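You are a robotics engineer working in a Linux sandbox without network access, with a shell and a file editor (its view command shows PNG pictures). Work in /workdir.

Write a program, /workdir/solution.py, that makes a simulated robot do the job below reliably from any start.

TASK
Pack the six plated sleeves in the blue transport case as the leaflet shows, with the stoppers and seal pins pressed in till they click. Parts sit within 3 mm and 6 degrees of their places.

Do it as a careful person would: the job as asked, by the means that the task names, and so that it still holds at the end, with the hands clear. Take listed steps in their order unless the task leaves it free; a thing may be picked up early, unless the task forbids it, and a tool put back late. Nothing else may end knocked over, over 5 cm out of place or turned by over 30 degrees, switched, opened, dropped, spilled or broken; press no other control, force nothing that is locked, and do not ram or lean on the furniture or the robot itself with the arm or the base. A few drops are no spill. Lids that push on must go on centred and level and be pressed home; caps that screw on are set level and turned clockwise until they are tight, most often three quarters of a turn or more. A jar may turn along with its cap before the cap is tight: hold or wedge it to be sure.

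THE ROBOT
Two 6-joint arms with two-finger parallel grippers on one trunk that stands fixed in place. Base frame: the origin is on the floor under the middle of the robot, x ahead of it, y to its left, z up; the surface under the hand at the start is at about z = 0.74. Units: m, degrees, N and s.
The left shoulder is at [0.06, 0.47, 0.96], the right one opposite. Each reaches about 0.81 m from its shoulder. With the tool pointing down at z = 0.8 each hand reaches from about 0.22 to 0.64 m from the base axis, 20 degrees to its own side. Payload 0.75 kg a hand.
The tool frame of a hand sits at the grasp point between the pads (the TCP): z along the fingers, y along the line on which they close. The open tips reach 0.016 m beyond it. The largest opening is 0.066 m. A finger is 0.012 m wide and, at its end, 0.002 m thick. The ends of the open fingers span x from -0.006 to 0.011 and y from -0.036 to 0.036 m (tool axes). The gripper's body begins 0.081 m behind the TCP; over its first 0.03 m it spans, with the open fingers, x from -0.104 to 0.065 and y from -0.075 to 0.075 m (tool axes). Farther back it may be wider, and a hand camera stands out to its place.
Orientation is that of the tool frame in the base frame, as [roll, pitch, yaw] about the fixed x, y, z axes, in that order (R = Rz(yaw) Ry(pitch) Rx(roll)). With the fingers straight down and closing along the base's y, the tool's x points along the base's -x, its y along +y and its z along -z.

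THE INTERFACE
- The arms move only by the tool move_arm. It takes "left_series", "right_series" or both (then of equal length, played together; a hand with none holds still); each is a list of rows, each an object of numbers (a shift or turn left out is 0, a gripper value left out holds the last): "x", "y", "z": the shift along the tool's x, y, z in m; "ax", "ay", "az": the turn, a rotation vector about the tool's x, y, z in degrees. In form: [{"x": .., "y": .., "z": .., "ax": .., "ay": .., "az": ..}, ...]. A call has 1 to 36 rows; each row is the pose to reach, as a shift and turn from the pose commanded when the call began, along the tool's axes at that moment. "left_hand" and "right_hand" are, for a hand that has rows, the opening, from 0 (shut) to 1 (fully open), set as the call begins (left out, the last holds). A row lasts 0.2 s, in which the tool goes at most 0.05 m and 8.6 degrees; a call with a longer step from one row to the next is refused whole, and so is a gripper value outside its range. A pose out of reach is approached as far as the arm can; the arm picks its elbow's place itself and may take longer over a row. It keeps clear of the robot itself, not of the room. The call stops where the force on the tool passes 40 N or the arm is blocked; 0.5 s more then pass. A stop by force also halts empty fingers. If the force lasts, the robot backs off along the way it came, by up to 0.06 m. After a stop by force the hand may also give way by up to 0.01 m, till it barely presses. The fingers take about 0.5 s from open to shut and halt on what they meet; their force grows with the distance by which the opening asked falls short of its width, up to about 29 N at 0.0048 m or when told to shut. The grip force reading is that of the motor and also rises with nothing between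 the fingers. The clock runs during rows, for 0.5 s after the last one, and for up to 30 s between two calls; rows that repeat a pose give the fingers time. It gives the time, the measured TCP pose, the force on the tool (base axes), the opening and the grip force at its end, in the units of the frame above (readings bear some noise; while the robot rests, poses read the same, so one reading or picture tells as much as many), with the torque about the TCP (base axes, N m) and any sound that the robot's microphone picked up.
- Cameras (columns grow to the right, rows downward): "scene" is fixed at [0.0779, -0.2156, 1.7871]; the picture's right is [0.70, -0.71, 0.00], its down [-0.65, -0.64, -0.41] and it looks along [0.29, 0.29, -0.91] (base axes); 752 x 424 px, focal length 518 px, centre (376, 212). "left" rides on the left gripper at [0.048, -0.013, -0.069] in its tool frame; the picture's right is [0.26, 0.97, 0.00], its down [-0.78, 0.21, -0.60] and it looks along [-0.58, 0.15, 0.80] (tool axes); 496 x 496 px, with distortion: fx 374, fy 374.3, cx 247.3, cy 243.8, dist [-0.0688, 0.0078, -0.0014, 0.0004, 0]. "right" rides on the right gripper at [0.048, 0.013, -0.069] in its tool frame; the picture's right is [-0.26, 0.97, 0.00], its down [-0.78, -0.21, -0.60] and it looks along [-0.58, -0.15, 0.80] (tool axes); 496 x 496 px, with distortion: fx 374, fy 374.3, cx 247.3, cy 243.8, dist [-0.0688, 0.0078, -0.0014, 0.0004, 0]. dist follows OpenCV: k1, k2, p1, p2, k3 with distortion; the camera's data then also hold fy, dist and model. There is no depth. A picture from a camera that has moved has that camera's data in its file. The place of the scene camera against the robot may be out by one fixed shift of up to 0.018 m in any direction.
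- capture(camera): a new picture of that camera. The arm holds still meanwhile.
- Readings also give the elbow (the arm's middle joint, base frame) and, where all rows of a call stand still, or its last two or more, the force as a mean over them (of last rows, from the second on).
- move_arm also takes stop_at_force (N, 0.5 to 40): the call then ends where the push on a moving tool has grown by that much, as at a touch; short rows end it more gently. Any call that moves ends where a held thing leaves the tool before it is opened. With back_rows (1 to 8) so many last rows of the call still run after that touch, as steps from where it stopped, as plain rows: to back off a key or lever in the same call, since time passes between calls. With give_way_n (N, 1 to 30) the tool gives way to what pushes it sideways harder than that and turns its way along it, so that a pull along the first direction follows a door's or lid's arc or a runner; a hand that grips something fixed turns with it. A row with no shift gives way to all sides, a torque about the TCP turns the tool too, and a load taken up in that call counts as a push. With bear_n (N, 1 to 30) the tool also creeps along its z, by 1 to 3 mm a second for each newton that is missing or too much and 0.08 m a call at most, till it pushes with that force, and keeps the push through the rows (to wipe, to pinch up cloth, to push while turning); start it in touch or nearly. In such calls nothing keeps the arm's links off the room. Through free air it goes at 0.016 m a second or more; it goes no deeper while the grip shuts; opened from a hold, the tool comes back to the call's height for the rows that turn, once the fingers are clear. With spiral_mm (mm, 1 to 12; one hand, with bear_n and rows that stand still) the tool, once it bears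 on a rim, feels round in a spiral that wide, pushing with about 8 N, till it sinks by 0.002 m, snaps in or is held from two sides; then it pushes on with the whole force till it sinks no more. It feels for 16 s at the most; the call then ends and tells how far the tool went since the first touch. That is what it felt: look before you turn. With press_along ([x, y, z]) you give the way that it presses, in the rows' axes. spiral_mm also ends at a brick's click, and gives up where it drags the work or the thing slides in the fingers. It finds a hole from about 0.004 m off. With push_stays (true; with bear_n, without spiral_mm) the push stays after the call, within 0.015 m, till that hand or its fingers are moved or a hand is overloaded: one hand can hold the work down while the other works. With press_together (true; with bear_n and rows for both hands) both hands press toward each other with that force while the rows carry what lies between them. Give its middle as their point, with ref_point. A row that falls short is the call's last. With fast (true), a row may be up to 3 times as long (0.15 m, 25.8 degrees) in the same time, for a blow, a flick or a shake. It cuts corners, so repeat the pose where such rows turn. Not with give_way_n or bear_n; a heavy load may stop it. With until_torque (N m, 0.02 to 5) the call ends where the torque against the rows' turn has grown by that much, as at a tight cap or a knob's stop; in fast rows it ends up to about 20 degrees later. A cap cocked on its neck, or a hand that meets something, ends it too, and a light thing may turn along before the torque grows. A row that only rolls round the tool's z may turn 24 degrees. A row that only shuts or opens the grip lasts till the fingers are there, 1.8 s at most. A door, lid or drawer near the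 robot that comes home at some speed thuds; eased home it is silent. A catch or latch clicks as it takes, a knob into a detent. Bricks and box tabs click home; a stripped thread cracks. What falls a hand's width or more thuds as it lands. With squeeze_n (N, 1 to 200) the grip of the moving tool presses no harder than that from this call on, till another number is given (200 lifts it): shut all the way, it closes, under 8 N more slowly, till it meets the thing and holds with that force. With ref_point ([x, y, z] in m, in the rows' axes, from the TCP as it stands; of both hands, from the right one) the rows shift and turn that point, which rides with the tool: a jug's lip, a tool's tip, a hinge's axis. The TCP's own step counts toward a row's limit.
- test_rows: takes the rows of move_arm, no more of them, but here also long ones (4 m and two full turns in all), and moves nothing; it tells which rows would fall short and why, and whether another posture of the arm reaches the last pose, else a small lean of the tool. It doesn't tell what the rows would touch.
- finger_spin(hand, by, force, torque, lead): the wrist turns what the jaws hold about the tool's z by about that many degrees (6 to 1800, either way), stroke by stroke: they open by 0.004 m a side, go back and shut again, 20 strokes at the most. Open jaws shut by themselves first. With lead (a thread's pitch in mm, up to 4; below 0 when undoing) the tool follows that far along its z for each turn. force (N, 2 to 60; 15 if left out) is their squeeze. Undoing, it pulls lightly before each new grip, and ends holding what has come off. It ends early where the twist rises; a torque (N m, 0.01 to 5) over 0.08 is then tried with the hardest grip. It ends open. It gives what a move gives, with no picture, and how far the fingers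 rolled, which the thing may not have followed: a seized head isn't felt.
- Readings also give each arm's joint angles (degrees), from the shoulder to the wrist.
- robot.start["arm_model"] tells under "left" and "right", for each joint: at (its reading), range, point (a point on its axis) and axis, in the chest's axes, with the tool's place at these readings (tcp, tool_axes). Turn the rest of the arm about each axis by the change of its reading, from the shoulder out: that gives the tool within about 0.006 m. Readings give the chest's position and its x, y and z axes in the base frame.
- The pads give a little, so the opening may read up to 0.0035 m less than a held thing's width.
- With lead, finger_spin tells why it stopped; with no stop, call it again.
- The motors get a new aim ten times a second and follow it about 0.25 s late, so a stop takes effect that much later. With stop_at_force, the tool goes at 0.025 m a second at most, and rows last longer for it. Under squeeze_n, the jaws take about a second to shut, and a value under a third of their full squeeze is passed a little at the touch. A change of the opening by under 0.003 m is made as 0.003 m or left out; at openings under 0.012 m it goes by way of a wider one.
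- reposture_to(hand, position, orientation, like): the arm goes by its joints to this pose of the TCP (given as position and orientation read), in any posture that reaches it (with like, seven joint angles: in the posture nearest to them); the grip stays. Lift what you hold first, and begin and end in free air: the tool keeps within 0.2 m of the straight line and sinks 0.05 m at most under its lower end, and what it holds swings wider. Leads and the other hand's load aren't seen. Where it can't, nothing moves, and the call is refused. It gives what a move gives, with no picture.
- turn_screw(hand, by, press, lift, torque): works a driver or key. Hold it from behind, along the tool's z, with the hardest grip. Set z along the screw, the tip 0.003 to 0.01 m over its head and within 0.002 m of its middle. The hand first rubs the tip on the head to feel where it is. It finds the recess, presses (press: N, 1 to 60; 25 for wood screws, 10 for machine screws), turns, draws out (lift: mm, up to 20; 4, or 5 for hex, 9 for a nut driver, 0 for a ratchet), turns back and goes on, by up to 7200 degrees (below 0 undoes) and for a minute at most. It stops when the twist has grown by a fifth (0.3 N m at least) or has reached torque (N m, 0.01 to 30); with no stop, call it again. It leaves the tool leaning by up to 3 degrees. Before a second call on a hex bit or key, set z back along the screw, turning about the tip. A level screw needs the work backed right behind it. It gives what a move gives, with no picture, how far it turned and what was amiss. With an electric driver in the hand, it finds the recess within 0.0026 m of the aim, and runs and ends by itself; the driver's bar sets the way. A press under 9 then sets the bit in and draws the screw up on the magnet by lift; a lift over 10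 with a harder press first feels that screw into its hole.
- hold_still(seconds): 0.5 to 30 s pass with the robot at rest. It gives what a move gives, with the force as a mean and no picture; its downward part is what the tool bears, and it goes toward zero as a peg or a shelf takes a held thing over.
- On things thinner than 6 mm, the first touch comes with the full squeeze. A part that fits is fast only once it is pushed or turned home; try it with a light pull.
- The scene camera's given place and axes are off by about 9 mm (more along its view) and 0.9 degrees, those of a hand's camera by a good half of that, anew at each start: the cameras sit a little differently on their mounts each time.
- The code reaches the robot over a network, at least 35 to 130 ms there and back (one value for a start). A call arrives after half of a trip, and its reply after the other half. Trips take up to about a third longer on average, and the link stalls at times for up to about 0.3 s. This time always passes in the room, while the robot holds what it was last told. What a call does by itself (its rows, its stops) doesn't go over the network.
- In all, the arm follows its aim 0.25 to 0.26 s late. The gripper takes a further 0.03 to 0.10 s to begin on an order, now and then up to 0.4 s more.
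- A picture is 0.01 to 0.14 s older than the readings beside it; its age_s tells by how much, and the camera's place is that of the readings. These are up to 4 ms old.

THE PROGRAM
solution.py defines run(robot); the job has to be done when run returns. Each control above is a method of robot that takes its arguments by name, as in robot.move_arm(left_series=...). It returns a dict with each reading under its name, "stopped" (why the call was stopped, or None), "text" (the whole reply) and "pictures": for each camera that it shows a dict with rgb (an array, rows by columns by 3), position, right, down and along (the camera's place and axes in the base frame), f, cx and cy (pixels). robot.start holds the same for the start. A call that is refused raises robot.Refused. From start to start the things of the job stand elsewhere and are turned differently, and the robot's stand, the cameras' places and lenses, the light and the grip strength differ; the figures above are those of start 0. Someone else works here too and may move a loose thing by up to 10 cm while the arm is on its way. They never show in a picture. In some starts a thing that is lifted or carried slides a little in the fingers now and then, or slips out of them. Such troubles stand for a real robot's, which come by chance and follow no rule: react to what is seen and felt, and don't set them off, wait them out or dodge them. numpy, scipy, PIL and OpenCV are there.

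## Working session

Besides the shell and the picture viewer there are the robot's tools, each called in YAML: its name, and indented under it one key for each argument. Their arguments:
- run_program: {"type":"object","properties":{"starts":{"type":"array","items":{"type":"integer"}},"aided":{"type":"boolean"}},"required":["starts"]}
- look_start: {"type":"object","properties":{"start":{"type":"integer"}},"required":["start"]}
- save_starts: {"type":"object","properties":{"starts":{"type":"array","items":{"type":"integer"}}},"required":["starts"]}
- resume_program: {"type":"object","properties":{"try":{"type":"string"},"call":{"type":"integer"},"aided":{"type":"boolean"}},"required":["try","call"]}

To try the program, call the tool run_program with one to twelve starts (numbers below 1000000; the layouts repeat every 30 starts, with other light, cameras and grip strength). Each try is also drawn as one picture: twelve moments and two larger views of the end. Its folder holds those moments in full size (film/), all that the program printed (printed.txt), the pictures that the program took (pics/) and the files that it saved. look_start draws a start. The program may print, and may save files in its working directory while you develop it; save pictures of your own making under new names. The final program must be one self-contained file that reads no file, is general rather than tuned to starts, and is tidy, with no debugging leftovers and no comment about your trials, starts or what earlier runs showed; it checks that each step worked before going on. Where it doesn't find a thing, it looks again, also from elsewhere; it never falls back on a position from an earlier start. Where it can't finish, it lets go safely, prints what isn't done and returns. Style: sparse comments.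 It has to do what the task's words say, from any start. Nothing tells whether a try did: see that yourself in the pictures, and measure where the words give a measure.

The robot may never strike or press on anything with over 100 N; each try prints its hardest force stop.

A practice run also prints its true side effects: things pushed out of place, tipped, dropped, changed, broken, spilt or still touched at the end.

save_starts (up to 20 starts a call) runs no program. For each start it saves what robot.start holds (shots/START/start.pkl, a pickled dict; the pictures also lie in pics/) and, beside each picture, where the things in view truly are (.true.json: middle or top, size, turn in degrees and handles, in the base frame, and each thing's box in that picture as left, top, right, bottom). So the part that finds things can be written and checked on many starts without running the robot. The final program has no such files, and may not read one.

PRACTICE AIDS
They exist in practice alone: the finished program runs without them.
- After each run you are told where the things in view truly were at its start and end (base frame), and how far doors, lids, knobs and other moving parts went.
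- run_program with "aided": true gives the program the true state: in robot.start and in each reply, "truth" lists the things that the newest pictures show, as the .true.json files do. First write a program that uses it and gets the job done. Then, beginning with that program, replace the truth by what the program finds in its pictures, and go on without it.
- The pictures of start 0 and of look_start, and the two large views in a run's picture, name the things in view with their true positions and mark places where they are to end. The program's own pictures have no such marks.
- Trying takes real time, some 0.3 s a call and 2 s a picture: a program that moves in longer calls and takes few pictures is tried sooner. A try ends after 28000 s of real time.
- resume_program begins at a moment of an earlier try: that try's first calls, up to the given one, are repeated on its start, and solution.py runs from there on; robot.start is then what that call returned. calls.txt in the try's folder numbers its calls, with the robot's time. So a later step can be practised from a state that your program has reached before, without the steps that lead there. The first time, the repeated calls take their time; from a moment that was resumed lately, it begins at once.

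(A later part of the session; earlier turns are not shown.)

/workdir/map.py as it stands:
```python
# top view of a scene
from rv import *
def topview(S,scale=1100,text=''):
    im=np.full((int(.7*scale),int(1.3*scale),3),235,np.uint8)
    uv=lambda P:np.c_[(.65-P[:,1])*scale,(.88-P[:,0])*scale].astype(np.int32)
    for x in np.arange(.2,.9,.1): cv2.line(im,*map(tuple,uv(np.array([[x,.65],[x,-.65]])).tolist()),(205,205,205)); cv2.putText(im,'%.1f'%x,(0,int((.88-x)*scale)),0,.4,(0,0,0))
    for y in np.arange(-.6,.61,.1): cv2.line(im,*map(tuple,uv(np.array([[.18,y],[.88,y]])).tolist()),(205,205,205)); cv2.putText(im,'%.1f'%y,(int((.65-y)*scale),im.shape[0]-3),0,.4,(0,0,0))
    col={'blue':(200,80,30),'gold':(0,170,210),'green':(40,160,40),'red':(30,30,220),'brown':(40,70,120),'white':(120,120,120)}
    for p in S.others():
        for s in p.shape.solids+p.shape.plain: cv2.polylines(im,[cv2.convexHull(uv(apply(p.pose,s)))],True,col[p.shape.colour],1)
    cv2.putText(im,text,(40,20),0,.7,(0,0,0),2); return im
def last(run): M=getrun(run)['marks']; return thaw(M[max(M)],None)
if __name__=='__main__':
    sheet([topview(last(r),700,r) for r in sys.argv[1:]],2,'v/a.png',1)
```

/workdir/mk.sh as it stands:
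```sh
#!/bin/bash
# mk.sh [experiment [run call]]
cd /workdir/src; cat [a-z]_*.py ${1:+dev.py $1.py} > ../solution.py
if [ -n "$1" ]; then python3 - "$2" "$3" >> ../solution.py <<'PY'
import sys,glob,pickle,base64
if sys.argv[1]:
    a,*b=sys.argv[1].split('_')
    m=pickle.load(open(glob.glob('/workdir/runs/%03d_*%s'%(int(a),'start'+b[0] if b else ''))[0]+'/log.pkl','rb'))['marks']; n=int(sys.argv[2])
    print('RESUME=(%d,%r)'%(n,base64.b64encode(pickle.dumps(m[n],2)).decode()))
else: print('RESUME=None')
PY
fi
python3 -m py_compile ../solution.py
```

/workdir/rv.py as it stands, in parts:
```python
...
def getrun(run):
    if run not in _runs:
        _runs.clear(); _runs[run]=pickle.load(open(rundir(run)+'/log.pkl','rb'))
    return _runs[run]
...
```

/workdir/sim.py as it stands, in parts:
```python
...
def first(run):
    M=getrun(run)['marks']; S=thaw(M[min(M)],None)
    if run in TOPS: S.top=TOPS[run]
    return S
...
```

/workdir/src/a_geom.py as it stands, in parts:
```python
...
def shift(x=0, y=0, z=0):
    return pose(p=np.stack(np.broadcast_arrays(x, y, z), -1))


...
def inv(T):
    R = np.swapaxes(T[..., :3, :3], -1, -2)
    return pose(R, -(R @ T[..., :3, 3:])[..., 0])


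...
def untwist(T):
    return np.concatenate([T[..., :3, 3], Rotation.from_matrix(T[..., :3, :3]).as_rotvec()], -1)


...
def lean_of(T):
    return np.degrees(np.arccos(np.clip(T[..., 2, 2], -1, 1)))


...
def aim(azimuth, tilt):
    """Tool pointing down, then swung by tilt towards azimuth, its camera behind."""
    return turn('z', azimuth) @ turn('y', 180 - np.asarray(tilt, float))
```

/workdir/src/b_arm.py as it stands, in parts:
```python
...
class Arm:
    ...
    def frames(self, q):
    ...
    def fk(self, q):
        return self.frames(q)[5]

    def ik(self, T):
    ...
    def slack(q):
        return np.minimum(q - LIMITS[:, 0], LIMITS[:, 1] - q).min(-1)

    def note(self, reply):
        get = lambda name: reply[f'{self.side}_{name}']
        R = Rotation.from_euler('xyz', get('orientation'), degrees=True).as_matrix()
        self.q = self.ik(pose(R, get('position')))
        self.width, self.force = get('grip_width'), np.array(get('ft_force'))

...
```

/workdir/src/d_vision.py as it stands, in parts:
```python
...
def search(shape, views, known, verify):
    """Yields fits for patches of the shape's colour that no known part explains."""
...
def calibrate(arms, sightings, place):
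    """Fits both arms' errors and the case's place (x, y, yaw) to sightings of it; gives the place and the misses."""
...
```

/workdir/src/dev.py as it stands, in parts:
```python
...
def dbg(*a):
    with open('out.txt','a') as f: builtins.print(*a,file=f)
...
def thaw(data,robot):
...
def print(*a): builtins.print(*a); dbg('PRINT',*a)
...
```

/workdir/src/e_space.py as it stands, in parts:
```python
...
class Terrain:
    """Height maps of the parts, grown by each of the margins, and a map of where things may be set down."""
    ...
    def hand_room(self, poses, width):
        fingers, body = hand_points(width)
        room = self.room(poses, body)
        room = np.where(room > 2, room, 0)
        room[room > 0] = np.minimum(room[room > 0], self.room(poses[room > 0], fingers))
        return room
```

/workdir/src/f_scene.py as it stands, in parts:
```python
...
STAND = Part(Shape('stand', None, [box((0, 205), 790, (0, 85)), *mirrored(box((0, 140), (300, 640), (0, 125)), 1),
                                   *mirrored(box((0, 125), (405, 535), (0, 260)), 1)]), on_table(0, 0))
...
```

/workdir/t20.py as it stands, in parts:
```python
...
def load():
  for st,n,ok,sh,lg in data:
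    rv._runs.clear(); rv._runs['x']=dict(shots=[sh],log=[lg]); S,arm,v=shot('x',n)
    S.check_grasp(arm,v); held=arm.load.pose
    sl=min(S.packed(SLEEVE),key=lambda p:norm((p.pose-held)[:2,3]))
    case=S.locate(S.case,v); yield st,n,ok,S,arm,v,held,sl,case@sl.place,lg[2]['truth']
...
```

```bash
cd /workdir && grep -h "leant\|robot's body" runs/012_start7/out.txt | cut -c1-200 | head -5; python3 - <<'E'
from rv import *
r=getrun('25_16')
M=r['marks']; S=thaw(M[min(M)],None); a=S.arms[0]
print(r['log'][0][2].keys())
for name,k,x,n in r['log'][1:]:
    if n in (858,893): print(n,x['text'][:1500])
    if 846<=n<=930 and name=='move_arm':
        a.note(x); F=a.frames(a.q)
        print(n,'q',a.q.round(0),'wrist',F[4][:3,3].round(3),'tcp',F[5][:3,3].round(3),'elbow',F[2][:3,3].round(3),'leant' in x['text'],'body' in x['text'],a.force)
E
```

```text
0 0 0.76 ['0.38 (1 is at the shoulder)', "0.22  meet the robot's body", "0.22  meet the robot's body", "0.22  meet the robot's body", "0.23  meet the robot's body"]
0 0 0.85 ['0.38 (1 is at the shoulder)', "0.13  meet the robot's body", "0.14  meet the robot's body", "0.18  meet the robot's body", "0.18  meet the robot's body"]
0 0 1.0 ['0.38 the arm is stretched', 'ok', 'ok', 'ok', "0.07  meet the robot's body"]
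-90 0 0.76 ['0.38 (1 is at the shoulder)', "0.24  meet the robot's body", "0.24  meet the robot's body", "0.24  meet the robot's body", "0.24  meet the robot's body"]
-90 0 0.85 ['0.38 (1 is at the shoulder)', "0.14  meet the robot's body", "0.14  meet the robot's body", "0.20  meet the robot's body", "0.21  meet the robot's body"]
dict_keys(['stopped', 'text', 'time_s', 'left_position', 'left_orientation', 'left_ft_force', 'left_moment', 'left_grip_width', 'left_grasp_force', 'left_joint angles', 'left_elbow', 'right_position', 'right_orientation', 'right_ft_force', 'right_moment', 'right_grip_width', 'right_grasp_force', 'right_joint angles', 'right_elbow', 'chest position', 'chest axes', 'truth', 'pictures', 'arm_model'])
846 q [-78.  47.  50.  56.  76. -90.] wrist [ 0.17 -0.08  1.09] tcp [ 0.34 -0.08  0.97] elbow [0.11 0.22 1.12] False False [-2.3 13.   0. ]
847 q [ -78.   63.   51.   61.   68. -107.] wrist [ 0.18 -0.09  0.92] tcp [ 0.34 -0.08  0.81] elbow [0.12 0.18 1.04] False False [-2.9 14.9  3. ]
849 q [ -78.   63.   52.   62.   67. -108.] wrist [ 0.18 -0.08  0.91] tcp [ 0.34 -0.08  0.8 ] elbow [0.12 0.18 1.04] False False [ 0.2 -3.9  1.8]
850 q [ -78.   64.   52.   62.   66. -108.] wrist [ 0.18 -0.08  0.91] tcp [ 0.34 -0.08  0.8 ] elbow [0.12 0.18 1.04] False False [ 0.5 -8.9  0. ]
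851 q [ -78.   64.   52.   62.   66. -109.] wrist [ 0.18 -0.08  0.91] tcp [ 0.34 -0.09  0.8 ] elbow [0.12 0.18 1.04] False False [-0.8 11.6  2.5]
852 q [ -78.   65.   51.   62.   67. -109.] wrist [ 0.18 -0.09  0.9 ] tcp [ 0.34 -0.08  0.79] elbow [0.12 0.18 1.03] False False [-2.6 15.6  4. ]
853 q [ -78.   65.   50.   63.   67. -109.] wrist [ 0.18 -0.09  0.9 ] tcp [ 0.34 -0.08  0.79] elbow [0.12 0.18 1.03] False False [-3.4 13.5  6.1]
854 q [ -78.   66.   49.   63.   68. -108.] wrist [ 0.18 -0.09  0.9 ] tcp [ 0.34 -0.09  0.79] elbow [0.12 0.18 1.03] False False [-2.3 12.5  6.1]
855 q [ -78.   66.   49.   63.   68. -109.] wrist [ 0.18 -0.09  0.9 ] tcp [ 0.34 -0.09  0.79] elbow [0.12 0.18 1.03] False False [-1.1  4.2  8.9]
856 q [ -78.   66.   50.   62.   67. -109.] wrist [ 0.18 -0.09  0.9 ] tcp [ 0.34 -0.08  0.79] elbow [0.12 0.18 1.03] False False [ 1.7 -2.   9.8]
857 q [ -78.   67.   49.   63.   68. -109.] wrist [ 0.18 -0.09  0.89] tcp [ 0.34 -0.08  0.78] elbow [0.12 0.18 1.02] False False [ 0.1  7.5 18.3]
858 time_s: 1603.3
left_position: [0.3443, -0.0843, 0.7839]
left_orientation: [-177.4, 56.8, -175.9]
left_ft_force: [-0.9, 6.9, 18.5]
left_moment: [-0.1, -0.18, -0.12]
left_grip_width: 0.0164
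left_grasp_force: 33.6
left_joint angles: [78.1, 66.8, 0.0, 48.8, -62.6, 67.7, 108.5]
left_elbow: [0.122, 0.1771, 1.0229]
left hand out of reach, approached as far as the arm can: row 1 (row 1: the arm would meet the robot's body; short by 0.005 m and 0.0 degrees)
right_position: [0.3055, -0.4529, 1.003]
right_orientation: [-178.2, -0.4, -177.4]
right_ft_force: [0.1, -0.7, -1.1]
right_moment: [0.02, 0.01, 0.0]
right_grip_width: 0.0264
right_grasp_force: 0.0
right_joint angles: [5.5, -19.9, 0.0, 121.4, -1.8, 79.1, 3.2]
right_elbow: [0.0141, -0.474, 1.2619]
left joints allow a turn about the tool's z of: [280.0, -60.0]
chest position: [-0.0001, -0.0001, 0.96]
chest axes: [[1.0, 0.0, 0.0002], [0.0, 1.0, 0.0], [-0.0002, 0.0, 1.0]]
858 q [ -78.   67.   49.   63.   68. -109.] wrist [ 0.18 -0.09  0.89] tcp [ 0.34 -0.08  0.78] elbow [0.12 0.18 1.02] False True [-0.9  6.9 18.5]
859 q [ -78.   67.   49.   63.   68. -109.] wrist [ 0.18 -0.09  0.89] tcp [ 0.34 -0.08  0.78] elbow [0.12 0.18 1.02] False True [ 0.3  1.5 18.5]
860 q [ -78.   65.   50.   61.   70. -105.] wrist [ 0.18 -0.09  0.91] tcp [ 0.34 -0.08  0.79] elbow [0.12 0.18 1.03] False False [-4.9 14.  19.7]
862 q [ -78.   65.   51.   62.   69. -108.] wrist [ 0.18 -0.09  0.9 ] tcp [ 0.34 -0.08  0.79] elbow [0.12 0.18 1.03] False False [-0.6 -2.1 11.8]
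863 q [ -78.   65.   51.   62.   69. -108.] wrist [ 0.18 -0.09  0.9 ] tcp [ 0.34 -0.08  0.79] elbow [0.12 0.18 1.03] False False [-0.6 -2.   9. ]
864 q [ -78.   65.   51.   62.   69. -109.] wrist [ 0.18 -0.09  0.9 ] tcp [ 0.34 -0.08  0.79] elbow [0.12 0.18 1.03] False False [-1.8 -0.8  6.8]
866 q [ -79.   65.   52.   63.   70. -112.] wrist [ 0.17 -0.08  0.9 ] tcp [ 0.34 -0.07  0.79] elbow [0.12 0.18 1.03] False False [  5.5 -14.8  -0.2]
867 q [ -79.   65.   52.   63.   70. -112.] wrist [ 0.17 -0.08  0.9 ] tcp [ 0.33 -0.07  0.79] elbow [0.12 0.18 1.03] False False [ 3.8 -1.7  0.4]
868 q [ -79.   65.   52.   63.   71. -112.] wrist [ 0.17 -0.08  0.9 ] tcp [ 0.33 -0.07  0.79] elbow [0.12 0.18 1.03] False False [ 3.  -7.6 -1.6]
870 q [ -80.   65.   53.   63.   72. -112.] wrist [ 0.16 -0.08  0.9 ] tcp [ 0.33 -0.07  0.79] elbow [0.11 0.18 1.03] False False [  4.  -10.   -4.2]
871 q [ -80.   65.   53.   64.   72. -112.] wrist [ 0.16 -0.08  0.89] tcp [ 0.33 -0.07  0.79] elbow [0.11 0.18 1.03] False False [ 2.6 -4.7 -3.2]
872 q [ -80.   65.   53.   64.   71. -112.] wrist [ 0.16 -0.08  0.89] tcp [ 0.33 -0.07  0.79] elbow [0.11 0.18 1.03] False False [ 1.7 -5.8 -5.7]
873 q [ -80.   65.   53.   64.   71. -113.] wrist [ 0.16 -0.08  0.89] tcp [ 0.33 -0.07  0.79] elbow [0.11 0.18 1.03] False False [0.9 3.3 0.2]
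874 q [ -80.   65.   53.   64.   71. -113.] wrist [ 0.16 -0.08  0.89] tcp [ 0.33 -0.07  0.79] elbow [0.11 0.18 1.03] False False [ 0.4  3.7 -2.1]
875 q [ -80.   65.   53.   65.   71. -114.] wrist [ 0.16 -0.08  0.89] tcp [ 0.33 -0.07  0.79] elbow [0.11 0.18 1.03] False False [ 2.1 -7.5 -2.9]
876 q [ -80.   65.   53.   65.   72. -114.] wrist [ 0.15 -0.08  0.89] tcp [ 0.33 -0.07  0.79] elbow [0.11 0.18 1.03] False False [-0.6  3.6 -1.4]
877 q [ -80.   65.   53.   65.   71. -114.] wrist [ 0.15 -0.08  0.89] tcp [ 0.33 -0.07  0.79] elbow [0.11 0.18 1.03] False False [ 1.  -3.5 -2.4]
878 q [ -80.   65.   53.   65.   72. -114.] wrist [ 0.15 -0.08  0.89] tcp [ 0.33 -0.07  0.79] elbow [0.11 0.18 1.03] False False [ 1.4 -7.6 -3.3]
879 q [ -80.   64.   53.   65.   72. -114.] wrist [ 0.15 -0.08  0.9 ] tcp [ 0.33 -0.07  0.8 ] elbow [0.11 0.18 1.04] False False [ 0.3 -1.1 -1.4]
880 q [ -80.   65.   53.   65.   71. -114.] wrist [ 0.15 -0.08  0.9 ] tcp [ 0.33 -0.07  0.8 ] elbow [0.11 0.18 1.03] False False [-0.8 -4.8 -2.3]
881 q [ -80.   64.   53.   64.   72. -114.] wrist [ 0.16 -0.08  0.9 ] tcp [ 0.33 -0.07  0.79] elbow [0.11 0.18 1.04] False False [ 1.1 -2.4  0.1]
882 q [ -80.   64.   53.   64.   71. -113.] wrist [ 0.16 -0.08  0.9 ] tcp [ 0.33 -0.07  0.79] elbow [0.11 0.18 1.04] False False [-0.9  5.  -1.3]
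883 q [ -80.   62.   58.   67.   67. -117.] wrist [ 0.16 -0.07  0.9 ] tcp [ 0.33 -0.07  0.79] elbow [0.11 0.18 1.05] False False [  1.1 -13.2   0.1]
884 q [ -80.   61.   59.   66.   66. -118.] wrist [ 0.16 -0.07  0.9 ] tcp [ 0.33 -0.07  0.79] elbow [0.11 0.18 1.05] False False [ 1.1 -1.2  3.9]
885 q [ -80.   62.   59.   66.   67. -117.] wrist [ 0.16 -0.07  0.89] tcp [ 0.33 -0.07  0.79] elbow [0.11 0.18 1.05] False True [-1.5  8.2  9.4]
886 q [ -80.   62.   59.   66.   67. -117.] wrist [ 0.16 -0.07  0.89] tcp [ 0.33 -0.07  0.79] elbow [0.11 0.18 1.05] False True [-0.6 -0.8  7.3]
887 q [ -80.   62.   59.   66.   67. -117.] wrist [ 0.16 -0.07  0.89] tcp [ 0.33 -0.07  0.79] elbow [0.11 0.18 1.05] False True [-0.3 -0.3  7.6]
888 q [ -80.   62.   59.   67.   67. -117.] wrist [ 0.16 -0.07  0.89] tcp [ 0.33 -0.07  0.79] elbow [0.11 0.18 1.05] False False [-2.4 10.3  0.5]
889 q [ -80.   57.   66.   72.   61. -118.] wrist [ 0.16 -0.06  0.9 ] tcp [ 0.33 -0.07  0.81] elbow [0.11 0.19 1.07] False False [-2.7  9.3  3.2]
891 q [ -81.   59.   67.   77.   64. -122.] wrist [ 0.14 -0.06  0.89] tcp [ 0.32 -0.08  0.81] elbow [0.1  0.19 1.06] False False [-0.1  3.   3.3]
892 q [ -81.   58.   67.   76.   65. -123.] wrist [ 0.15 -0.06  0.9 ] tcp [ 0.33 -0.07  0.81] elbow [0.11 0.19 1.07] False False [  1.9 -11.9  -7.5]
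893 time_s: 1642.9
left_position: [0.3265, -0.0699, 0.8026]
left_orientation: [-175.2, 64.5, -179.8]
left_ft_force: [0.3, 2.3, 2.8]
left_moment: [0.1, -0.18, 0.17]
left_grip_width: 0.0164
left_grasp_force: 33.1
left_joint angles: [80.6, 58.9, 0.0, 66.9, -76.1, 64.2, 121.5]
left_elbow: [0.1069, 0.186, 1.064]
right_position: [0.3055, -0.4529, 1.003]
right_orientation: [-178.2, -0.4, -177.4]
right_ft_force: [0.0, -0.2, -0.9]
right_moment: [-0.02, -0.03, 0.03]
right_grip_width: 0.0264
right_grasp_force: 0.1
right_joint angles: [5.5, -19.9, 0.0, 121.4, -1.8, 79.1, 3.2]
right_elbow: [0.0141, -0.474, 1.2619]
left joints allow a turn about the tool's z of: [30.0, -50.0]
the left wrist leant on something, up to 5 N
chest position: [0.0001, -0.0001, 0.96]
chest axes: [[1.0, 0.0, 0.0], [0.0, 1.0, 0.0], [0.0, 0.0, 1.0]]
893 q [ -81.   59.   67.   76.   64. -122.] wrist [ 0.15 -0.05  0.89] tcp [ 0.33 -0.07  0.8 ] elbow [0.11 0.19 1.06] True False [0.3 2.3 2.8]
895 q [ -81.   59.   67.   76.   64. -122.] wrist [ 0.15 -0.05  0.89] tcp [ 0.33 -0.07  0.8 ] elbow [0.11 0.19 1.06] True True [-1.6  2.4  3.5]
896 q [ -80.   59.   67.   78.   64. -123.] wrist [ 0.15 -0.05  0.89] tcp [ 0.33 -0.07  0.81] elbow [0.11 0.19 1.06] True False [ 1.1 -4.5  1. ]
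897 q [ -80.   59.   67.   76.   64. -123.] wrist [ 0.15 -0.05  0.89] tcp [ 0.33 -0.07  0.8 ] elbow [0.11 0.19 1.06] False False [0.4 8.3 2.2]
898 q [ -80.   59.   67.   76.   64. -123.] wrist [ 0.15 -0.05  0.89] tcp [ 0.33 -0.07  0.8 ] elbow [0.11 0.19 1.06] False True [-0.7  9.7  4.2]
899 q [ -80.   59.   67.   76.   64. -123.] wrist [ 0.15 -0.05  0.89] tcp [ 0.33 -0.07  0.8 ] elbow [0.11 0.19 1.06] False True [0.1 8.2 3.9]
900 q [ -80.   59.   67.   76.   64. -123.] wrist [ 0.15 -0.05  0.89] tcp [ 0.33 -0.07  0.8 ] elbow [0.11 0.19 1.06] False True [-0.1  8.9  3.1]
901 q [ -80.   59.   67.   76.   64. -123.] wrist [ 0.15 -0.05  0.89] tcp [ 0.33 -0.07  0.8 ] elbow [0.11 0.19 1.06] False True [-0.3  8.3  2.8]
902 q [ -81.   57.   69.   79.   63. -123.] wrist [ 0.14 -0.05  0.9 ] tcp [ 0.32 -0.08  0.81] elbow [0.1  0.19 1.07] False False [-1.2  9.6  3.1]
904 q [ -81.   58.   69.   77.   63. -123.] wrist [ 0.14 -0.05  0.89] tcp [ 0.33 -0.07  0.81] elbow [0.11 0.19 1.07] False False [-0.9  3.5  2.7]
905 q [ -81.   58.   69.   78.   63. -124.] wrist [ 0.15 -0.05  0.89] tcp [ 0.33 -0.07  0.81] elbow [0.11 0.19 1.07] False False [-0.2  1.5  1.9]
906 q [ -80.   58.   69.   77.   63. -123.] wrist [ 0.15 -0.05  0.89] tcp [ 0.33 -0.07  0.81] elbow [0.11 0.19 1.07] False False [-0.4 -0.9  0.2]
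908 q [ -80.   58.   69.   77.   62. -124.] wrist [ 0.15 -0.05  0.89] tcp [ 0.33 -0.07  0.8 ] elbow [0.11 0.19 1.07] False False [-0.7  1.7  3.4]
909 q [ -80.   58.   69.   77.   63. -123.] wrist [ 0.15 -0.05  0.89] tcp [ 0.33 -0.07  0.8 ] elbow [0.11 0.19 1.07] True False [0.4 1.8 3.6]
910 q [ -80.   58.   69.   77.   63. -123.] wrist [ 0.15 -0.05  0.89] tcp [ 0.33 -0.07  0.8 ] elbow [0.11 0.19 1.07] True False [-0.6  2.2  3.4]
911 q [ -80.   58.   69.   77.   63. -123.] wrist [ 0.15 -0.05  0.89] tcp [ 0.33 -0.07  0.8 ] elbow [0.11 0.19 1.07] True False [-0.8  1.8  2.6]
912 q [ -80.   58.   69.   77.   63. -123.] wrist [ 0.15 -0.05  0.89] tcp [ 0.33 -0.07  0.8 ] elbow [0.11 0.19 1.07] True False [-0.1  2.9  3.5]
913 q [ -80.   58.   69.   77.   63. -123.] wrist [ 0.15 -0.05  0.89] tcp [ 0.33 -0.07  0.8 ] elbow [0.11 0.19 1.07] True False [0.7 1.4 2.8]
914 q [ -80.   58.   69.   77.   63. -123.] wrist [ 0.15 -0.05  0.89] tcp [ 0.33 -0.07  0.8 ] elbow [0.11 0.19 1.07] True False [-0.7  1.   3.3]
915 q [ -80.   58.   69.   77.   63. -123.] wrist [ 0.15 -0.05  0.89] tcp [ 0.33 -0.07  0.8 ] elbow [0.11 0.19 1.07] True False [-0.2  0.   4.1]
916 q [ -80.   58.   69.   77.   63. -123.] wrist [ 0.15 -0.05  0.89] tcp [ 0.33 -0.07  0.8 ] elbow [0.11 0.19 1.07] True False [0.5 1.6 3.2]
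917 q [ -80.   58.   69.   77.   63. -123.] wrist [ 0.15 -0.05  0.89] tcp [ 0.33 -0.07  0.8 ] elbow [0.11 0.19 1.07] True False [0.4 1.3 2.9]
918 q [ -80.   58.   69.   77.   63. -123.] wrist [ 0.15 -0.05  0.89] tcp [ 0.33 -0.07  0.8 ] elbow [0.11 0.19 1.07] True True [0.5 0.8 2. ]
919 q [ -80.   58.   69.   77.   63. -123.] wrist [ 0.15 -0.05  0.89] tcp [ 0.33 -0.07  0.8 ] elbow [0.11 0.19 1.07] True True [-0.6  1.7  2.3]
920 q [ -80.   58.   69.   77.   63. -123.] wrist [ 0.15 -0.05  0.89] tcp [ 0.33 -0.07  0.8 ] elbow [0.11 0.19 1.07] True True [-0.1  1.1  2.6]
921 q [ -80.   58.   69.   77.   63. -123.] wrist [ 0.15 -0.05  0.89] tcp [ 0.33 -0.07  0.8 ] elbow [0.11 0.19 1.07] True True [-0.3  1.2  3.4]
922 q [ -80.   58.   70.   79.   63. -123.] wrist [ 0.15 -0.05  0.89] tcp [ 0.33 -0.07  0.81] elbow [0.11 0.19 1.07] True False [-1.8 10.8  5. ]
924 q [ -80.   58.   70.   79.   63. -123.] wrist [ 0.15 -0.05  0.89] tcp [ 0.33 -0.07  0.81] elbow [0.11 0.19 1.07] False True [-1.5 11.2  5. ]
925 q [ -80.   58.   70.   79.   63. -123.] wrist [ 0.15 -0.05  0.89] tcp [ 0.33 -0.07  0.81] elbow [0.11 0.19 1.07] False True [-2.3  9.7  5.2]
926 q [ -80.   58.   70.   79.   63. -123.] wrist [ 0.15 -0.05  0.89] tcp [ 0.33 -0.07  0.81] elbow [0.11 0.19 1.07] False True [-1.8  8.7  4.7]
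927 q [ -80.   58.   70.   79.   63. -123.] wrist [ 0.15 -0.05  0.89] tcp [ 0.33 -0.07  0.81] elbow [0.11 0.19 1.07] False True [-1.8  8.9  4.4]
928 q [ -80.   58.   70.   79.   63. -123.] wrist [ 0.15 -0.05  0.89] tcp [ 0.33 -0.07  0.8 ] elbow [0.11 0.19 1.07] False True [-2.2  9.2  4.4]
929 q [ -80.   52.   71.   76.   64. -118.] wrist [ 0.15 -0.05  0.93] tcp [ 0.33 -0.07  0.84] elbow [0.11 0.2  1.1 ] True False [  2.8 -13.9  -6.1]
930 q [-36.  27. 118. -43.  32. -85.] wrist [0.35 0.26 0.96] tcp [0.34 0.18 0.78] elbow [0.21 0.36 1.2 ] False False [0.5 0.5 3.4]
```

View /workdir/runs/025_start16/film.png

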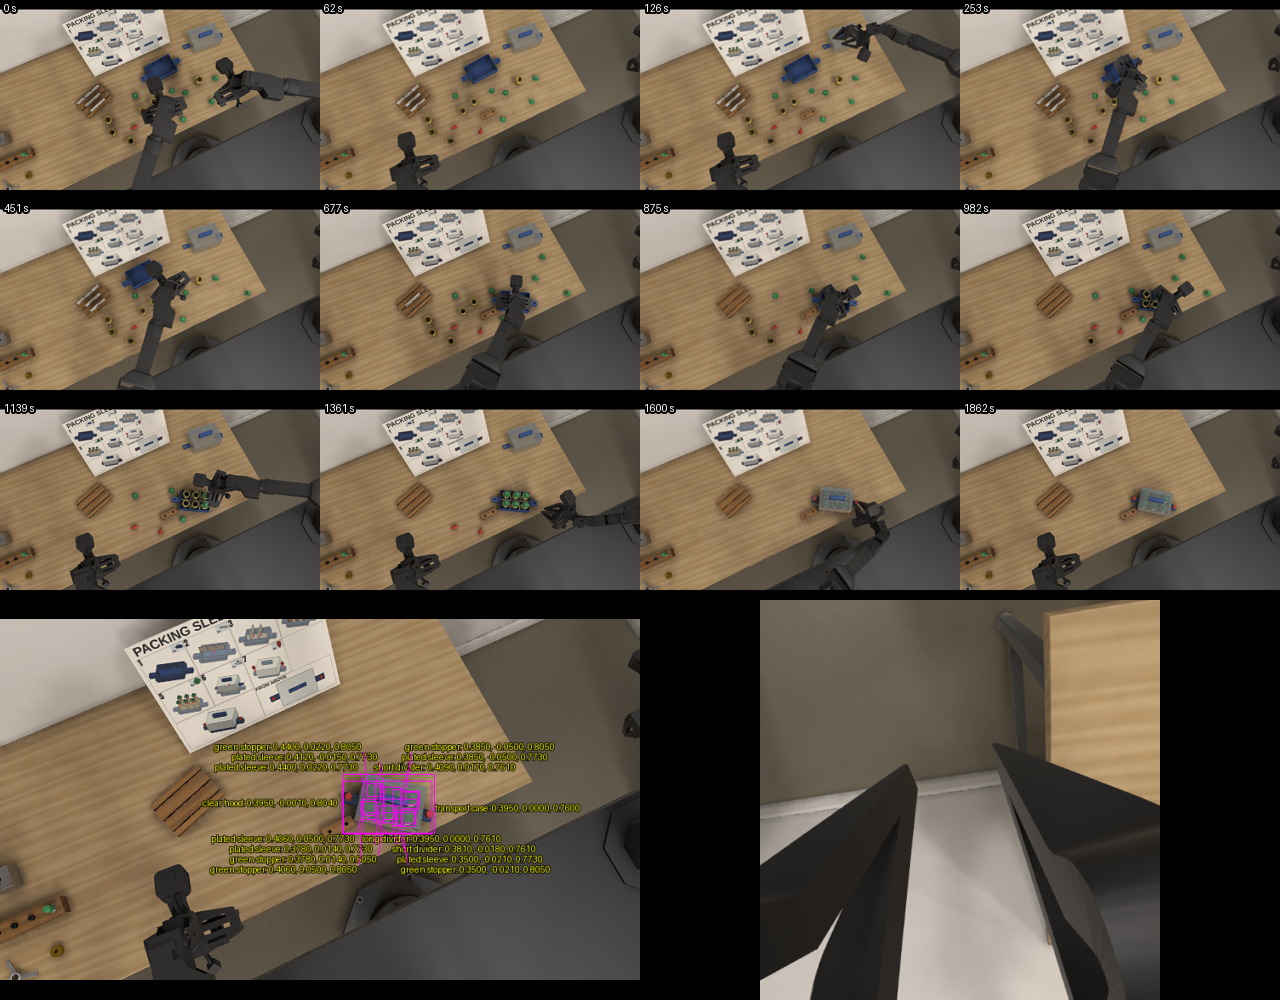

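```bash
cd /workdir && cat src/e11.py src/e12.py; grep -v "^ " runs/012_start7/out.txt | cut -c1-200 | head -30
```

```text
def main(S):
    rng=np.random.default_rng(0); S.parts=[]
    for A in S.arms: S.park(A)
    A=S.arms[1]; base=np.array([45,38.,70,-2,44,3]); A.follow([A.q+(base-A.q)*k for k in ease(20)])
    c0=base+A.droop(base); E=np.eye(6)
    def up(c,mm): return A.ik(shift(z=mm*MM)@A.fk(c))
    def rep(c):
        A.command=c; A.sync()
    V={'none':lambda c:A.send([c,c,c]),'j6':lambda c:A.send([c+1.2*E[5],c,c]),'j2':lambda c:A.send([c-.25*E[1],c,c]),'j2x2':lambda c:A.send([c-.2*E[1],c+.2*E[1],c-.2*E[1],c,c]),
       'z2':lambda c:A.send([up(c,2),c,c]),'j2big':lambda c:A.send([c-.6*E[1],c,c]),'rep':rep}
    for name,f in V.items():
        for step in (0,.25):
            e=[];d=[];p=[]
            for k in range(10):
                c=c0+step*rng.uniform(-1,1,6)*[0,0,0,1,1,1]; f(c); e.append(A.q-c); d.append(c-c0); p.append((apply(A.fk(A.q),TIP)-apply(A.fk(c),TIP))*1e3)
            e,d,p=map(np.array,(e,d,p)); dbg('%-6s'%name,step,'sd',e.std(0),'tip',p.std(0),'gain',(1+((e-e.mean(0))*(d-d.mean(0))).sum(0)/(d.var(0)*10+1e-9))[3:] if step else '',S.robot.now)
def rel(S,arm):
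    x=S.robot.capture(camera=arm.side); T=x['truth']; mid=apply(arm.tool()@arm.grasp,STOPPER.centre)
    st=min([t for t in T if 'stopper' in t['name']],key=lambda t:norm(np.array(t['centre'])-mid))
    sl=min([t for t in T if 'sleeve' in t['name']],key=lambda t:norm(np.array(t['centre'])-mid))
    dbg('  REL',S.robot.n,(np.array(st['centre'])-sl['centre'])*1e3,st['foot_top_z'],st['tilt'],'sleeve',sl['centre'],sl['tilt'])
def main(S):
    arm=[a for a in S.arms if a.load][0]; part=arm.load
    goals=[S.case.pose@s for s in S.open_seats(STOPPER)]
    move=plan(S.arms,part,goals,S.terrain(part))
    target=S.line_up(move,shift(z=.0235))
    for r,a in [(0,0)]+[(1.6,a) for a in range(0,360,60)]+[(3,a) for a in range(0,360,60)]:
        aimed=shift(*apply(turn('z',a),[r*MM,0,0]))@target
        dbg('TRY',(aimed-target)[:2,3]*1e3)
        S.hold_at(arm,shift(z=.0135)@aimed)
        S.lower(arm,shift(z=.002)@aimed); rel(S,arm)
        S.bring(arm,shift(z=.02)@aimed,learn=False)
    aimed=shift(.002,.002)@target
    S.hold_at(arm,shift(z=.0135)@aimed); rel(S,arm)
    down=arm.fk(arm.command)[:3,:3].T@[0,0,-1]
    x=S.robot.move_arm(**{arm.side+'_series':[{}]*3},bear_n=22,spiral_mm=5,press_along=down.tolist())
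    arm.note(x); dbg(x['text']); dbg(pr(inv(target)@arm.tool()@arm.grasp)); rel(S,arm)
{'stopped': None, 'text': 'left hand would fall short: row 2, 3, 4, 18, 19, 20, 21, 22, 23, 24, 25, 26, 27, 28, 29, 30, 31, 32, 33, 34 (row 2: joint 2 at its end (1 is at the shoulder); short by 0.015
0 0 0.76 ['0.38 (1 is at the shoulder)', "0.22  meet the robot's body", "0.22  meet the robot's body", "0.22  meet the robot's body", "0.23  meet the robot's body"]
0 0 0.85 ['0.38 (1 is at the shoulder)', "0.13  meet the robot's body", "0.14  meet the robot's body", "0.18  meet the robot's body", "0.18  meet the robot's body"]
0 0 1.0 ['0.38 the arm is stretched', 'ok', 'ok', 'ok', "0.07  meet the robot's body"]
-90 0 0.76 ['0.38 (1 is at the shoulder)', "0.24  meet the robot's body", "0.24  meet the robot's body", "0.24  meet the robot's body", "0.24  meet the robot's body"]
-90 0 0.85 ['0.38 (1 is at the shoulder)', "0.14  meet the robot's body", "0.14  meet the robot's body", "0.20  meet the robot's body", "0.21  meet the robot's body"]
-90 0 1.0 ['0.38 the arm is stretched', 'ok', 'ok', 'ok', "0.10  meet the robot's body"]
-150 0 0.76 ['0.38 (1 is at the shoulder)', "0.22  meet the robot's body", "0.22  meet the robot's body", "0.22  meet the robot's body", "0.26  meet the robot's body"]
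-150 0 0.85 ['0.38 (1 is at the shoulder)', "0.10  meet the robot's body", "0.14  meet the robot's body", "0.19  meet the robot's body", "0.20  meet the robot's body"]
-150 0 1.0 ['0.38 the arm is stretched', 'ok', 'ok', 'ok', "0.08  meet the robot's body"]
-90 40 0.76 ["0.24  meet the robot's body", "0.24  meet the robot's body", "0.24  meet the robot's body", "0.24  meet the robot's body", "0.24  meet the robot's body"]
-90 40 0.85 ["0.20  meet the robot's body", "0.20  meet the robot's body", "0.20  meet the robot's body", "0.20  meet the robot's body", "0.22  meet the robot's body"]
-90 40 1.0 ['ok', 'ok', 'ok', 'ok', "0.14  meet the robot's body"]
0 40 0.76 ["0.27  meet the robot's body", "0.27  meet the robot's body", "0.27  meet the robot's body", "0.27  meet the robot's body", '0.38 (1 is at the shoulder)']
0 40 0.85 ["0.16  meet the robot's body", "0.16  meet the robot's body", "0.16  meet the robot's body", "0.17  meet the robot's body", '0.38 pose from this posture']
0 40 1.0 ['ok', 'ok', 'ok', 'ok', '0.09 (1 is at the shoulder)']
```

```bash
cd /workdir && cat > src/e13.py <<'E'
def main(S):
    import re
    rng=np.random.default_rng(1); A=S.arms[0]; out=[]
    here=A.fk(A.q)
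    while len(out)<700:
        T=aim(rng.uniform(-180,180),rng.uniform(-62,62))
        w=np.array([rng.uniform(.08,.30),rng.uniform(-.2,.3),1.06])
        T[:3,3]=w+A.hand*T[:3,2]
        P=shift(z=-np.arange(34)*.007)@T
        q=A.ik(P); ok=np.cumprod((A.slack(q)>1)&(P[:,2,3]>.74)).sum()
        if ok<18: continue
        mid=A.fk(np.linspace(A.q,q[0],3)[1:2])
        steps=untwist(inv(here)@np.concatenate([mid,P[:ok]])); steps[:,3:]=np.degrees(steps[:,3:])
        try: x=S.robot.r.test_rows(left_series=[dict(zip(('x','y','z','ax','ay','az'),s.tolist())) for s in steps])
        except S.robot.Refused as e: x={'text':'refused '+str(e)}
        out.append((q[:ok],x['text']))
    pickle.dump(out,open('body.pkl','wb'))
    for o in out[:8]: dbg(o[1][:400])
E
./mk.sh e13
```

```text
(no output)
```

run_program:
  starts: [16]
  aided: true

```text
start 16: the program ran to its end; ended at 31 s after 700 calls; force stops 0; side effects: none; picture: runs/026_start16/film.png
truly, at the start (base frame, m): transport case middle [0.619, 0.07, 0.76], turned 94.0 degrees; long divider middle [0.648, 0.441, 0.765], turned -71.0 degrees; short divider middle [0.581, 0.418, 0.765], turned -71.0 degrees; short divider middle [0.615, 0.429, 0.765], turned -71.0 degrees; plated sleeve middle [0.484, -0.069, 0.769], turned -111.0 degrees; plated sleeve middle [0.432, 0.405, 0.769], turned 169.0 degrees; plated sleeve middle [0.493, 0.399, 0.769], turned 106.0 degrees; plated sleeve middle [0.359, 0.343, 0.769], turned -144.0 degrees; plated sleeve middle [0.461, 0.236, 0.769], turned -11.0 degrees; plated sleeve middle [0.479, 0.172, 0.769], turned -178.0 degrees; clear hood middle [0.67, -0.195, 0.784], turned -96.0 degrees; green stopper middle [0.463, -0.156, 0.753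], turned -4.0 degrees; green stopper middle [0.348, 0.081, 0.753], turned -104.0 degrees; green stopper middle [0.46, 0.012, 0.753], turned 114.0 degrees; green stopper middle [0.497, 0.068, 0.753], turned 116.0 degrees; green stopper middle [0.55, 0.239, 0.753], turned 16.0 degrees
truly, at the end (base frame, m): transport case middle [0.619, 0.07, 0.76], turned 94.0 degrees; long divider middle [0.648, 0.441, 0.765], turned -71.0 degrees; short divider middle [0.581, 0.418, 0.765], turned -71.0 degrees; short divider middle [0.615, 0.429, 0.765], turned -71.0 degrees; plated sleeve middle [0.484, -0.069, 0.769], turned -111.0 degrees; plated sleeve middle [0.432, 0.405, 0.769], turned 169.0 degrees; plated sleeve middle [0.493, 0.399, 0.769], turned 106.0 degrees; plated sleeve middle [0.359, 0.343, 0.769], turned -144.0 degrees; plated sleeve middle [0.461, 0.236, 0.769], turned -11.0 degrees; plated sleeve middle [0.479, 0.172, 0.769], turned -178.0 degrees; clear hood middle [0.67, -0.195, 0.784], turned -96.0 degrees; green stopper middle [0.463, -0.156, 0.753], turned -4.0 degrees; green stopper middle [0.348, 0.081, 0.753], turned -104.0 degrees; green stopper middle [0.46, 0.012, 0.753], turned 114.0 degrees; green stopper middle [0.497, 0.068, 0.753], turned 116.0 degrees; green stopper middle [0.55, 0.239, 0.753], turned 16.0 degrees
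```

```bash
cd /workdir && head -8 runs/026_start16/out.txt; cat > t35.py <<'E'
from sim import *
import re
S=first('25_16'); A=S.arms[0]; A.calibrate(np.zeros(21))
D=pickle.load(open('runs/026_start16/body.pkl','rb')); T0=Terrain([STAND])
rows=[]
for q,t in D:
    m=re.search(r"row (\d+): the arm would meet the robot's body",t)
    T=A.fk(q); room=T0.hand_room(T,.066); mine=int(np.cumprod(room>0).sum())
    if m:
        k=int(m[1])-2
        if k<1: continue
        rows.append((mine-k,k,mine,len(q),q[k],T[k]))
    elif 'short' in t and 'no row' not in t: pass
print(len(rows),len(D))
for d,k,mine,n,q,T in sorted(rows,key=lambda r:-r[0])[:70]:
    F=A.frames(q); print('%3d k%2d/%2d'%(d,k,n),'wrist',F[4][:3,3].round(3)*1e3,'tcp',T[:3,3].round(3)*1e3,'q',q.round(0),'lean %.0f'%(180-lean_of(T)),'xz %.2f'%T[2,0])
print(np.bincount(np.array([r[0] for r in rows]).clip(-10,20)+10))
E
python3 t35.py
```

```text
left hand would fall short: row 18, 19, 20 (row 18: the arm would meet the robot's body; short by 0.003 m and 0.0 degrees; no clear posture reaches the last pose from here; it does with the tool turned by [-7.0, 10.0, -9.0] degrees about the base axes)
every row is in reach
left hand would fall short: row 19, 20, 21, 22, 23, 24, 25, 26, 27, 28, 29, 30, 31, 32 (row 19: the arm would meet the robot's body; short by 0.006 m and 0.0 degrees; no clear posture reaches the last pose from here)
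left hand would fall short: row 10, 11, 12, 13, 14, 15, 16, 17, 18, 19, 20, 21, 22, 23, 24 (row 10: the arm would meet the robot's body; short by 0.004 m and 0.0 degrees; no clear posture reaches the last pose from here)
left hand would fall short: row 5, 6, 7, 8, 9, 10, 11, 12, 13, 14, 15, 16, 17, 18, 19 (row 5: the arm would meet the robot's body; short by 0.004 m and 0.0 degrees; no clear posture reaches the last pose from here)
left hand would fall short: row 2, 3, 4, 5, 6, 7, 8, 9, 10, 11, 12, 13, 14, 15, 16, 17, 18, 19, 20, 21, 22 (row 2: joint 6 at its end (1 is at the shoulder); short by 0.047 m and 65.0 degrees; no clear posture reaches the last pose from here)
every row is in reach
every row is in reach
383 700
  1 k 3/18 wrist [ 125.  -69. 1039.] tcp [152. -38. 844.] q [-83.  46.  62.   9.  81.  47.] lean 12 xz 0.21
  1 k 3/19 wrist [ 164.  163. 1039.] tcp [119. 128. 847.] q [-71.   9. 124. -23.  43.  87.] lean 17 xz -0.28
  1 k 3/18 wrist [ 131.  221. 1039.] tcp [149. 263. 845.] q [-74.  -1. 138.  10.  53.  31.] lean 13 xz 0.23
  1 k 2/18 wrist [ 126.  253. 1046.] tcp [126. 228. 848.] q [ -73.   -7.  144.   -4.   36. -160.] lean 7 xz 0.12
  1 k 8/24 wrist [ 253.  258. 1004.] tcp [132. 233. 847.] q [-48.  10. 134. -36.  63. 145.] lean 38 xz -0.62
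  1 k 6/22 wrist [ 168.  274. 1018.] tcp [ 93. 203. 847.] q [-61.  -2. 146. -52.  39. -63.] lean 31 xz 0.52
  1 k 5/20 wrist [ 118.   43. 1025.] tcp [ 36.  35. 843.] q [-82.  27.  99. -29.  59. -71.] lean 24 xz 0.41
  1 k 8/23 wrist [ 151.   71. 1004.] tcp [123. -41. 841.] q [ -77.   26.  106.  -44.   22. -116.] lean 35 xz 0.58
  1 k 2/18 wrist [ 160.  241. 1046.] tcp [165. 228. 847.] q [-66.  -3. 140.  -0.  40.   2.] lean 4 xz -0.07
  1 k 8/23 wrist [ 176.  235. 1004.] tcp [ 57. 238. 843.] q [-64.   6. 139. -38.  59. -36.] lean 36 xz 0.59
  1 k 8/23 wrist [ 173.  160. 1004.] tcp [ 80. 230. 842.] q [-70.  15. 124. -19.  72. -21.] lean 36 xz 0.59
  1 k 9/25 wrist [294. 219. 997.] tcp [171. 168. 848.] q [-47.  18. 122. -44.  65. 138.] lean 42 xz -0.67
  1 k15/30 wrist [265. 171. 955.] tcp [101. 185. 841.] q [-56.  27. 118. -40.  81. -27.] lean 55 xz 0.82
  1 k 9/24 wrist [216.  56. 997.] tcp [196. -72. 845.] q [-69.  32.  97. -52.  24.  73.] lean 40 xz -0.65
  1 k 3/18 wrist [ 135.   78. 1039.] tcp [156.  37. 844.] q [-79.  20. 107.   5.  40. -19.] lean 13 xz -0.23
  1 k 7/23 wrist [ 105.   83. 1011.] tcp [ 32. 168. 846.] q [-83.  22. 110. -19.  77. -25.] lean 34 xz 0.56
  1 k 9/24 wrist [132. 152. 997.] tcp [  7. 137. 842.] q [-77.  16. 126. -50.  55. -49.] lean 39 xz 0.63
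  1 k 5/20 wrist [ 181.  199. 1025.] tcp [205. 279. 843.] q [-66.   7. 131.  18.  62.  29.] lean 24 xz 0.41
  1 k 6/21 wrist [ 154.   43. 1018.] tcp [123. 135. 844.] q [-78.  28.  98.  -3.  83.  -5.] lean 29 xz 0.49
  1 k 9/24 wrist [ 88. 184. 997.] tcp [-29. 234. 843.] q [-84.  11. 134. -39.  63. -34.] lean 40 xz 0.64
  1 k 7/22 wrist [ 124.   36. 1011.] tcp [ 75. 136. 845.] q [-82.  29.  98. -10.  85. -14.] lean 34 xz 0.56
  1 k 5/20 wrist [ 151.   31. 1025.] tcp [ 72.  63. 844.] q [-78.  29.  95. -22.  72. -46.] lean 25 xz 0.42
  1 k 7/23 wrist [ 239.  -51. 1011.] tcp [129. -73. 845.] q [-71.  50.  59. -34.  79. 107.] lean 34 xz -0.56
  1 k 8/24 wrist [ 129.   38. 1004.] tcp [ 55. -59. 845.] q [-81.  30.  98. -50.  35.  84.] lean 37 xz -0.61
  1 k12/28 wrist [ 87. -43. 976.] tcp [-64. -54. 846.] q [-87.  45.  75. -54.  70. 114.] lean 50 xz -0.76
  1 k 4/20 wrist [ 178.  124. 1032.] tcp [181. 198. 847.] q [ -71.   16.  115.    8.   69. -164.] lean 22 xz -0.37
  1 k 4/20 wrist [ 126.   55. 1032.] tcp [167.  -5. 846.] q [-81.  24. 102.  16.  35. -37.] lean 21 xz -0.36
  1 k 7/22 wrist [  83.  101. 1011.] tcp [-15. 147. 843.] q [-86.  20. 115. -31.  66. -43.] lean 33 xz 0.55
  1 k 5/20 wrist [ 161.  162. 1025.] tcp [126.  85. 844.] q [ -72.   11.  125.  -36.   29. -108.] lean 25 xz 0.42
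  1 k 3/18 wrist [ 105.   83. 1039.] tcp [118. 123. 844.] q [-83.  19. 109.   6.  63.  22.] lean 12 xz 0.21
  1 k 5/20 wrist [ 118.   34. 1025.] tcp [115. 115. 843.] q [-82.  28.  97.   2.  79.   4.] lean 24 xz 0.41
  1 k 8/23 wrist [ 150.   80. 1004.] tcp [ 59.   6. 843.] q [-77.  25. 108. -52.  42. -78.] lean 36 xz 0.59
  1 k 2/18 wrist [ 206.  223. 1046.] tcp [199. 210. 847.] q [ -59.    3.  132.   -5.   43. -116.] lean 4 xz 0.08
  1 k 3/18 wrist [ 206.  117. 1039.] tcp [166. 137. 844.] q [-68.  18. 111. -10.  61. -36.] lean 13 xz 0.22
  1 k 7/23 wrist [ 183.  267. 1011.] tcp [ 87. 208. 846.] q [-59.   1. 144. -51.  47. -50.] lean 35 xz 0.57
  1 k 9/24 wrist [145. 143. 997.] tcp [ 21. 118. 843.] q [-75.  17. 123. -51.  55. -51.] lean 39 xz 0.63
  1 k 8/24 wrist [ 193.   93. 1004.] tcp [184. -29. 846.] q [-71.  25. 108. -50.  19.  68.] lean 38 xz -0.61
  1 k 5/21 wrist [  83.  124. 1025.] tcp [-10. 104. 849.] q [-86.  14. 120. -39.  48. 109.] lean 28 xz -0.48
  1 k 2/18 wrist [ 116.  169. 1046.] tcp [139. 177. 848.] q [ -80.    6.  128.    9.   48. -106.] lean 7 xz -0.12
  1 k 8/23 wrist [ 137.  -38. 1004.] tcp [ 23. -20. 841.] q [-81.  43.  75. -34.  78. -60.] lean 35 xz 0.58
  1 k 3/18 wrist [ 115.   75. 1039.] tcp [155.  95. 844.] q [-82.  20. 107.  15.  58.  63.] lean 13 xz 0.22
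  1 k 9/24 wrist [154. 148. 997.] tcp [ 58. 232. 843.] q [-74.  17. 124. -21.  75. -21.] lean 40 xz 0.64
  1 k 3/18 wrist [  99.  228. 1039.] tcp [ 63. 207. 844.] q [-81.  -3. 141. -18.  39. -97.] lean 12 xz 0.21
  1 k 9/24 wrist [ 95.  86. 997.] tcp [ 18. 189. 844.] q [-85.  24. 112. -20.  81. -22.] lean 40 xz 0.64
  1 k 2/18 wrist [ 114.  250. 1046.] tcp [ 93. 244. 847.] q [-76.  -7. 144.  -9.  43.  94.] lean 6 xz -0.11
  1 k 3/19 wrist [ 134.  148. 1039.] tcp [ 89. 106. 849.] q [-77.  10. 123. -24.  40.  78.] lean 18 xz -0.30
  1 k 5/20 wrist [  86.   46. 1025.] tcp [ 19.  93. 843.] q [-87.  26. 101. -20.  70. -42.] lean 24 xz 0.41
  1 k 4/19 wrist [ 164.  149. 1032.] tcp [161.  80. 844.] q [ -72.   12.  122.  -15.   28. -147.] lean 20 xz 0.34
  1 k 7/23 wrist [ 128.    3. 1011.] tcp [ 22. -32. 845.] q [-82.  35.  88. -40.  58. 103.] lean 34 xz -0.56
  1 k 2/18 wrist [ 109.  113. 1046.] tcp [108. 112. 846.] q [-82.  14. 116.  -0.  50.  28.] lean 0 xz -0.01
  1 k 2/18 wrist [ 168.  206. 1046.] tcp [174. 203. 846.] q [-68.   2. 132.   2.  44. -42.] lean 2 xz -0.03
  1 k 7/23 wrist [ 102.   22. 1011.] tcp [ 98. 134. 845.] q [-85.  31.  95.   2.  88.   3.] lean 34 xz 0.56
  1 k 5/20 wrist [ 257.   53. 1025.] tcp [175.  55. 843.] q [-65.  31.  91. -23.  71. -53.] lean 24 xz 0.41
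  1 k 6/22 wrist [ 174.  126. 1018.] tcp [ 74.  94. 848.] q [-72.  18. 117. -41.  54. 118.] lean 32 xz -0.53
  1 k 2/18 wrist [ 129.  206. 1046.] tcp [128. 205. 846.] q [-75.   0. 135.  -0.  44.  57.] lean 0 xz -0.01
  1 k 2/18 wrist [ 172.  212. 1046.] tcp [153. 198. 848.] q [-67.   2. 133.  -9.  44.  85.] lean 7 xz -0.12
  1 k 5/21 wrist [ 224.  156. 1025.] tcp [150. 204. 846.] q [-62.  16. 118. -13.  70. -22.] lean 26 xz 0.44
  1 k 8/23 wrist [ 104.  100. 1004.] tcp [-12.  99. 841.] q [-83.  21. 115. -43.  57. -55.] lean 35 xz 0.58
  1 k10/26 wrist [ 87.  80. 990.] tcp [-33.  13. 845.] q [-86.  25. 111. -65.  44. 114.] lean 43 xz -0.69
  1 k11/27 wrist [146. 173. 983.] tcp [ 36.  76. 847.] q [-74.  16. 130. -79.  42. 131.] lean 47 xz -0.73
  1 k 4/19 wrist [  90.  192. 1032.] tcp [ 22. 183. 844.] q [-84.   4. 134. -29.  45. -70.] lean 20 xz 0.34
  1 k 9/24 wrist [225.  20. 997.] tcp [193. 143. 843.] q [-70.  37.  86.   4.  96.   5.] lean 40 xz 0.64
  1 k 3/19 wrist [ 105.  109. 1039.] tcp [ 80.  58. 847.] q [-83.  15. 115. -15.  37.  45.] lean 17 xz -0.28
  1 k13/29 wrist [100. 185. 969.] tcp [-60. 182. 849.] q [-82.  16. 135. -65.  61. 147.] lean 53 xz -0.80
  1 k 3/19 wrist [ 211.  253. 1039.] tcp [158. 226. 848.] q [-55.   0. 137. -23.  47. 114.] lean 17 xz -0.29
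  1 k 2/18 wrist [ 187.  229. 1046.] tcp [194. 254. 848.] q [ -62.    0.  135.    7.   50. -141.] lean 7 xz -0.13
  1 k 5/20 wrist [ 107.  164. 1025.] tcp [ 25. 143. 844.] q [-81.   9. 128. -36.  46. -69.] lean 25 xz 0.42
  1 k 9/25 wrist [196. 120. 997.] tcp [145.  -1. 846.] q [-69.  22. 114. -69.  29. 102.] lean 41 xz -0.65
  1 k 3/19 wrist [ 122.  165. 1039.] tcp [ 74. 165. 845.] q [-78.   7. 127. -18.  49. -67.] lean 14 xz 0.24
  1 k 2/18 wrist [ 140.  165. 1046.] tcp [130. 150. 847.] q [-75.   7. 126.  -5.  44.  51.] lean 5 xz -0.09
[ 12   5  10   7  12  16  25  46  22  21 127  80]
```

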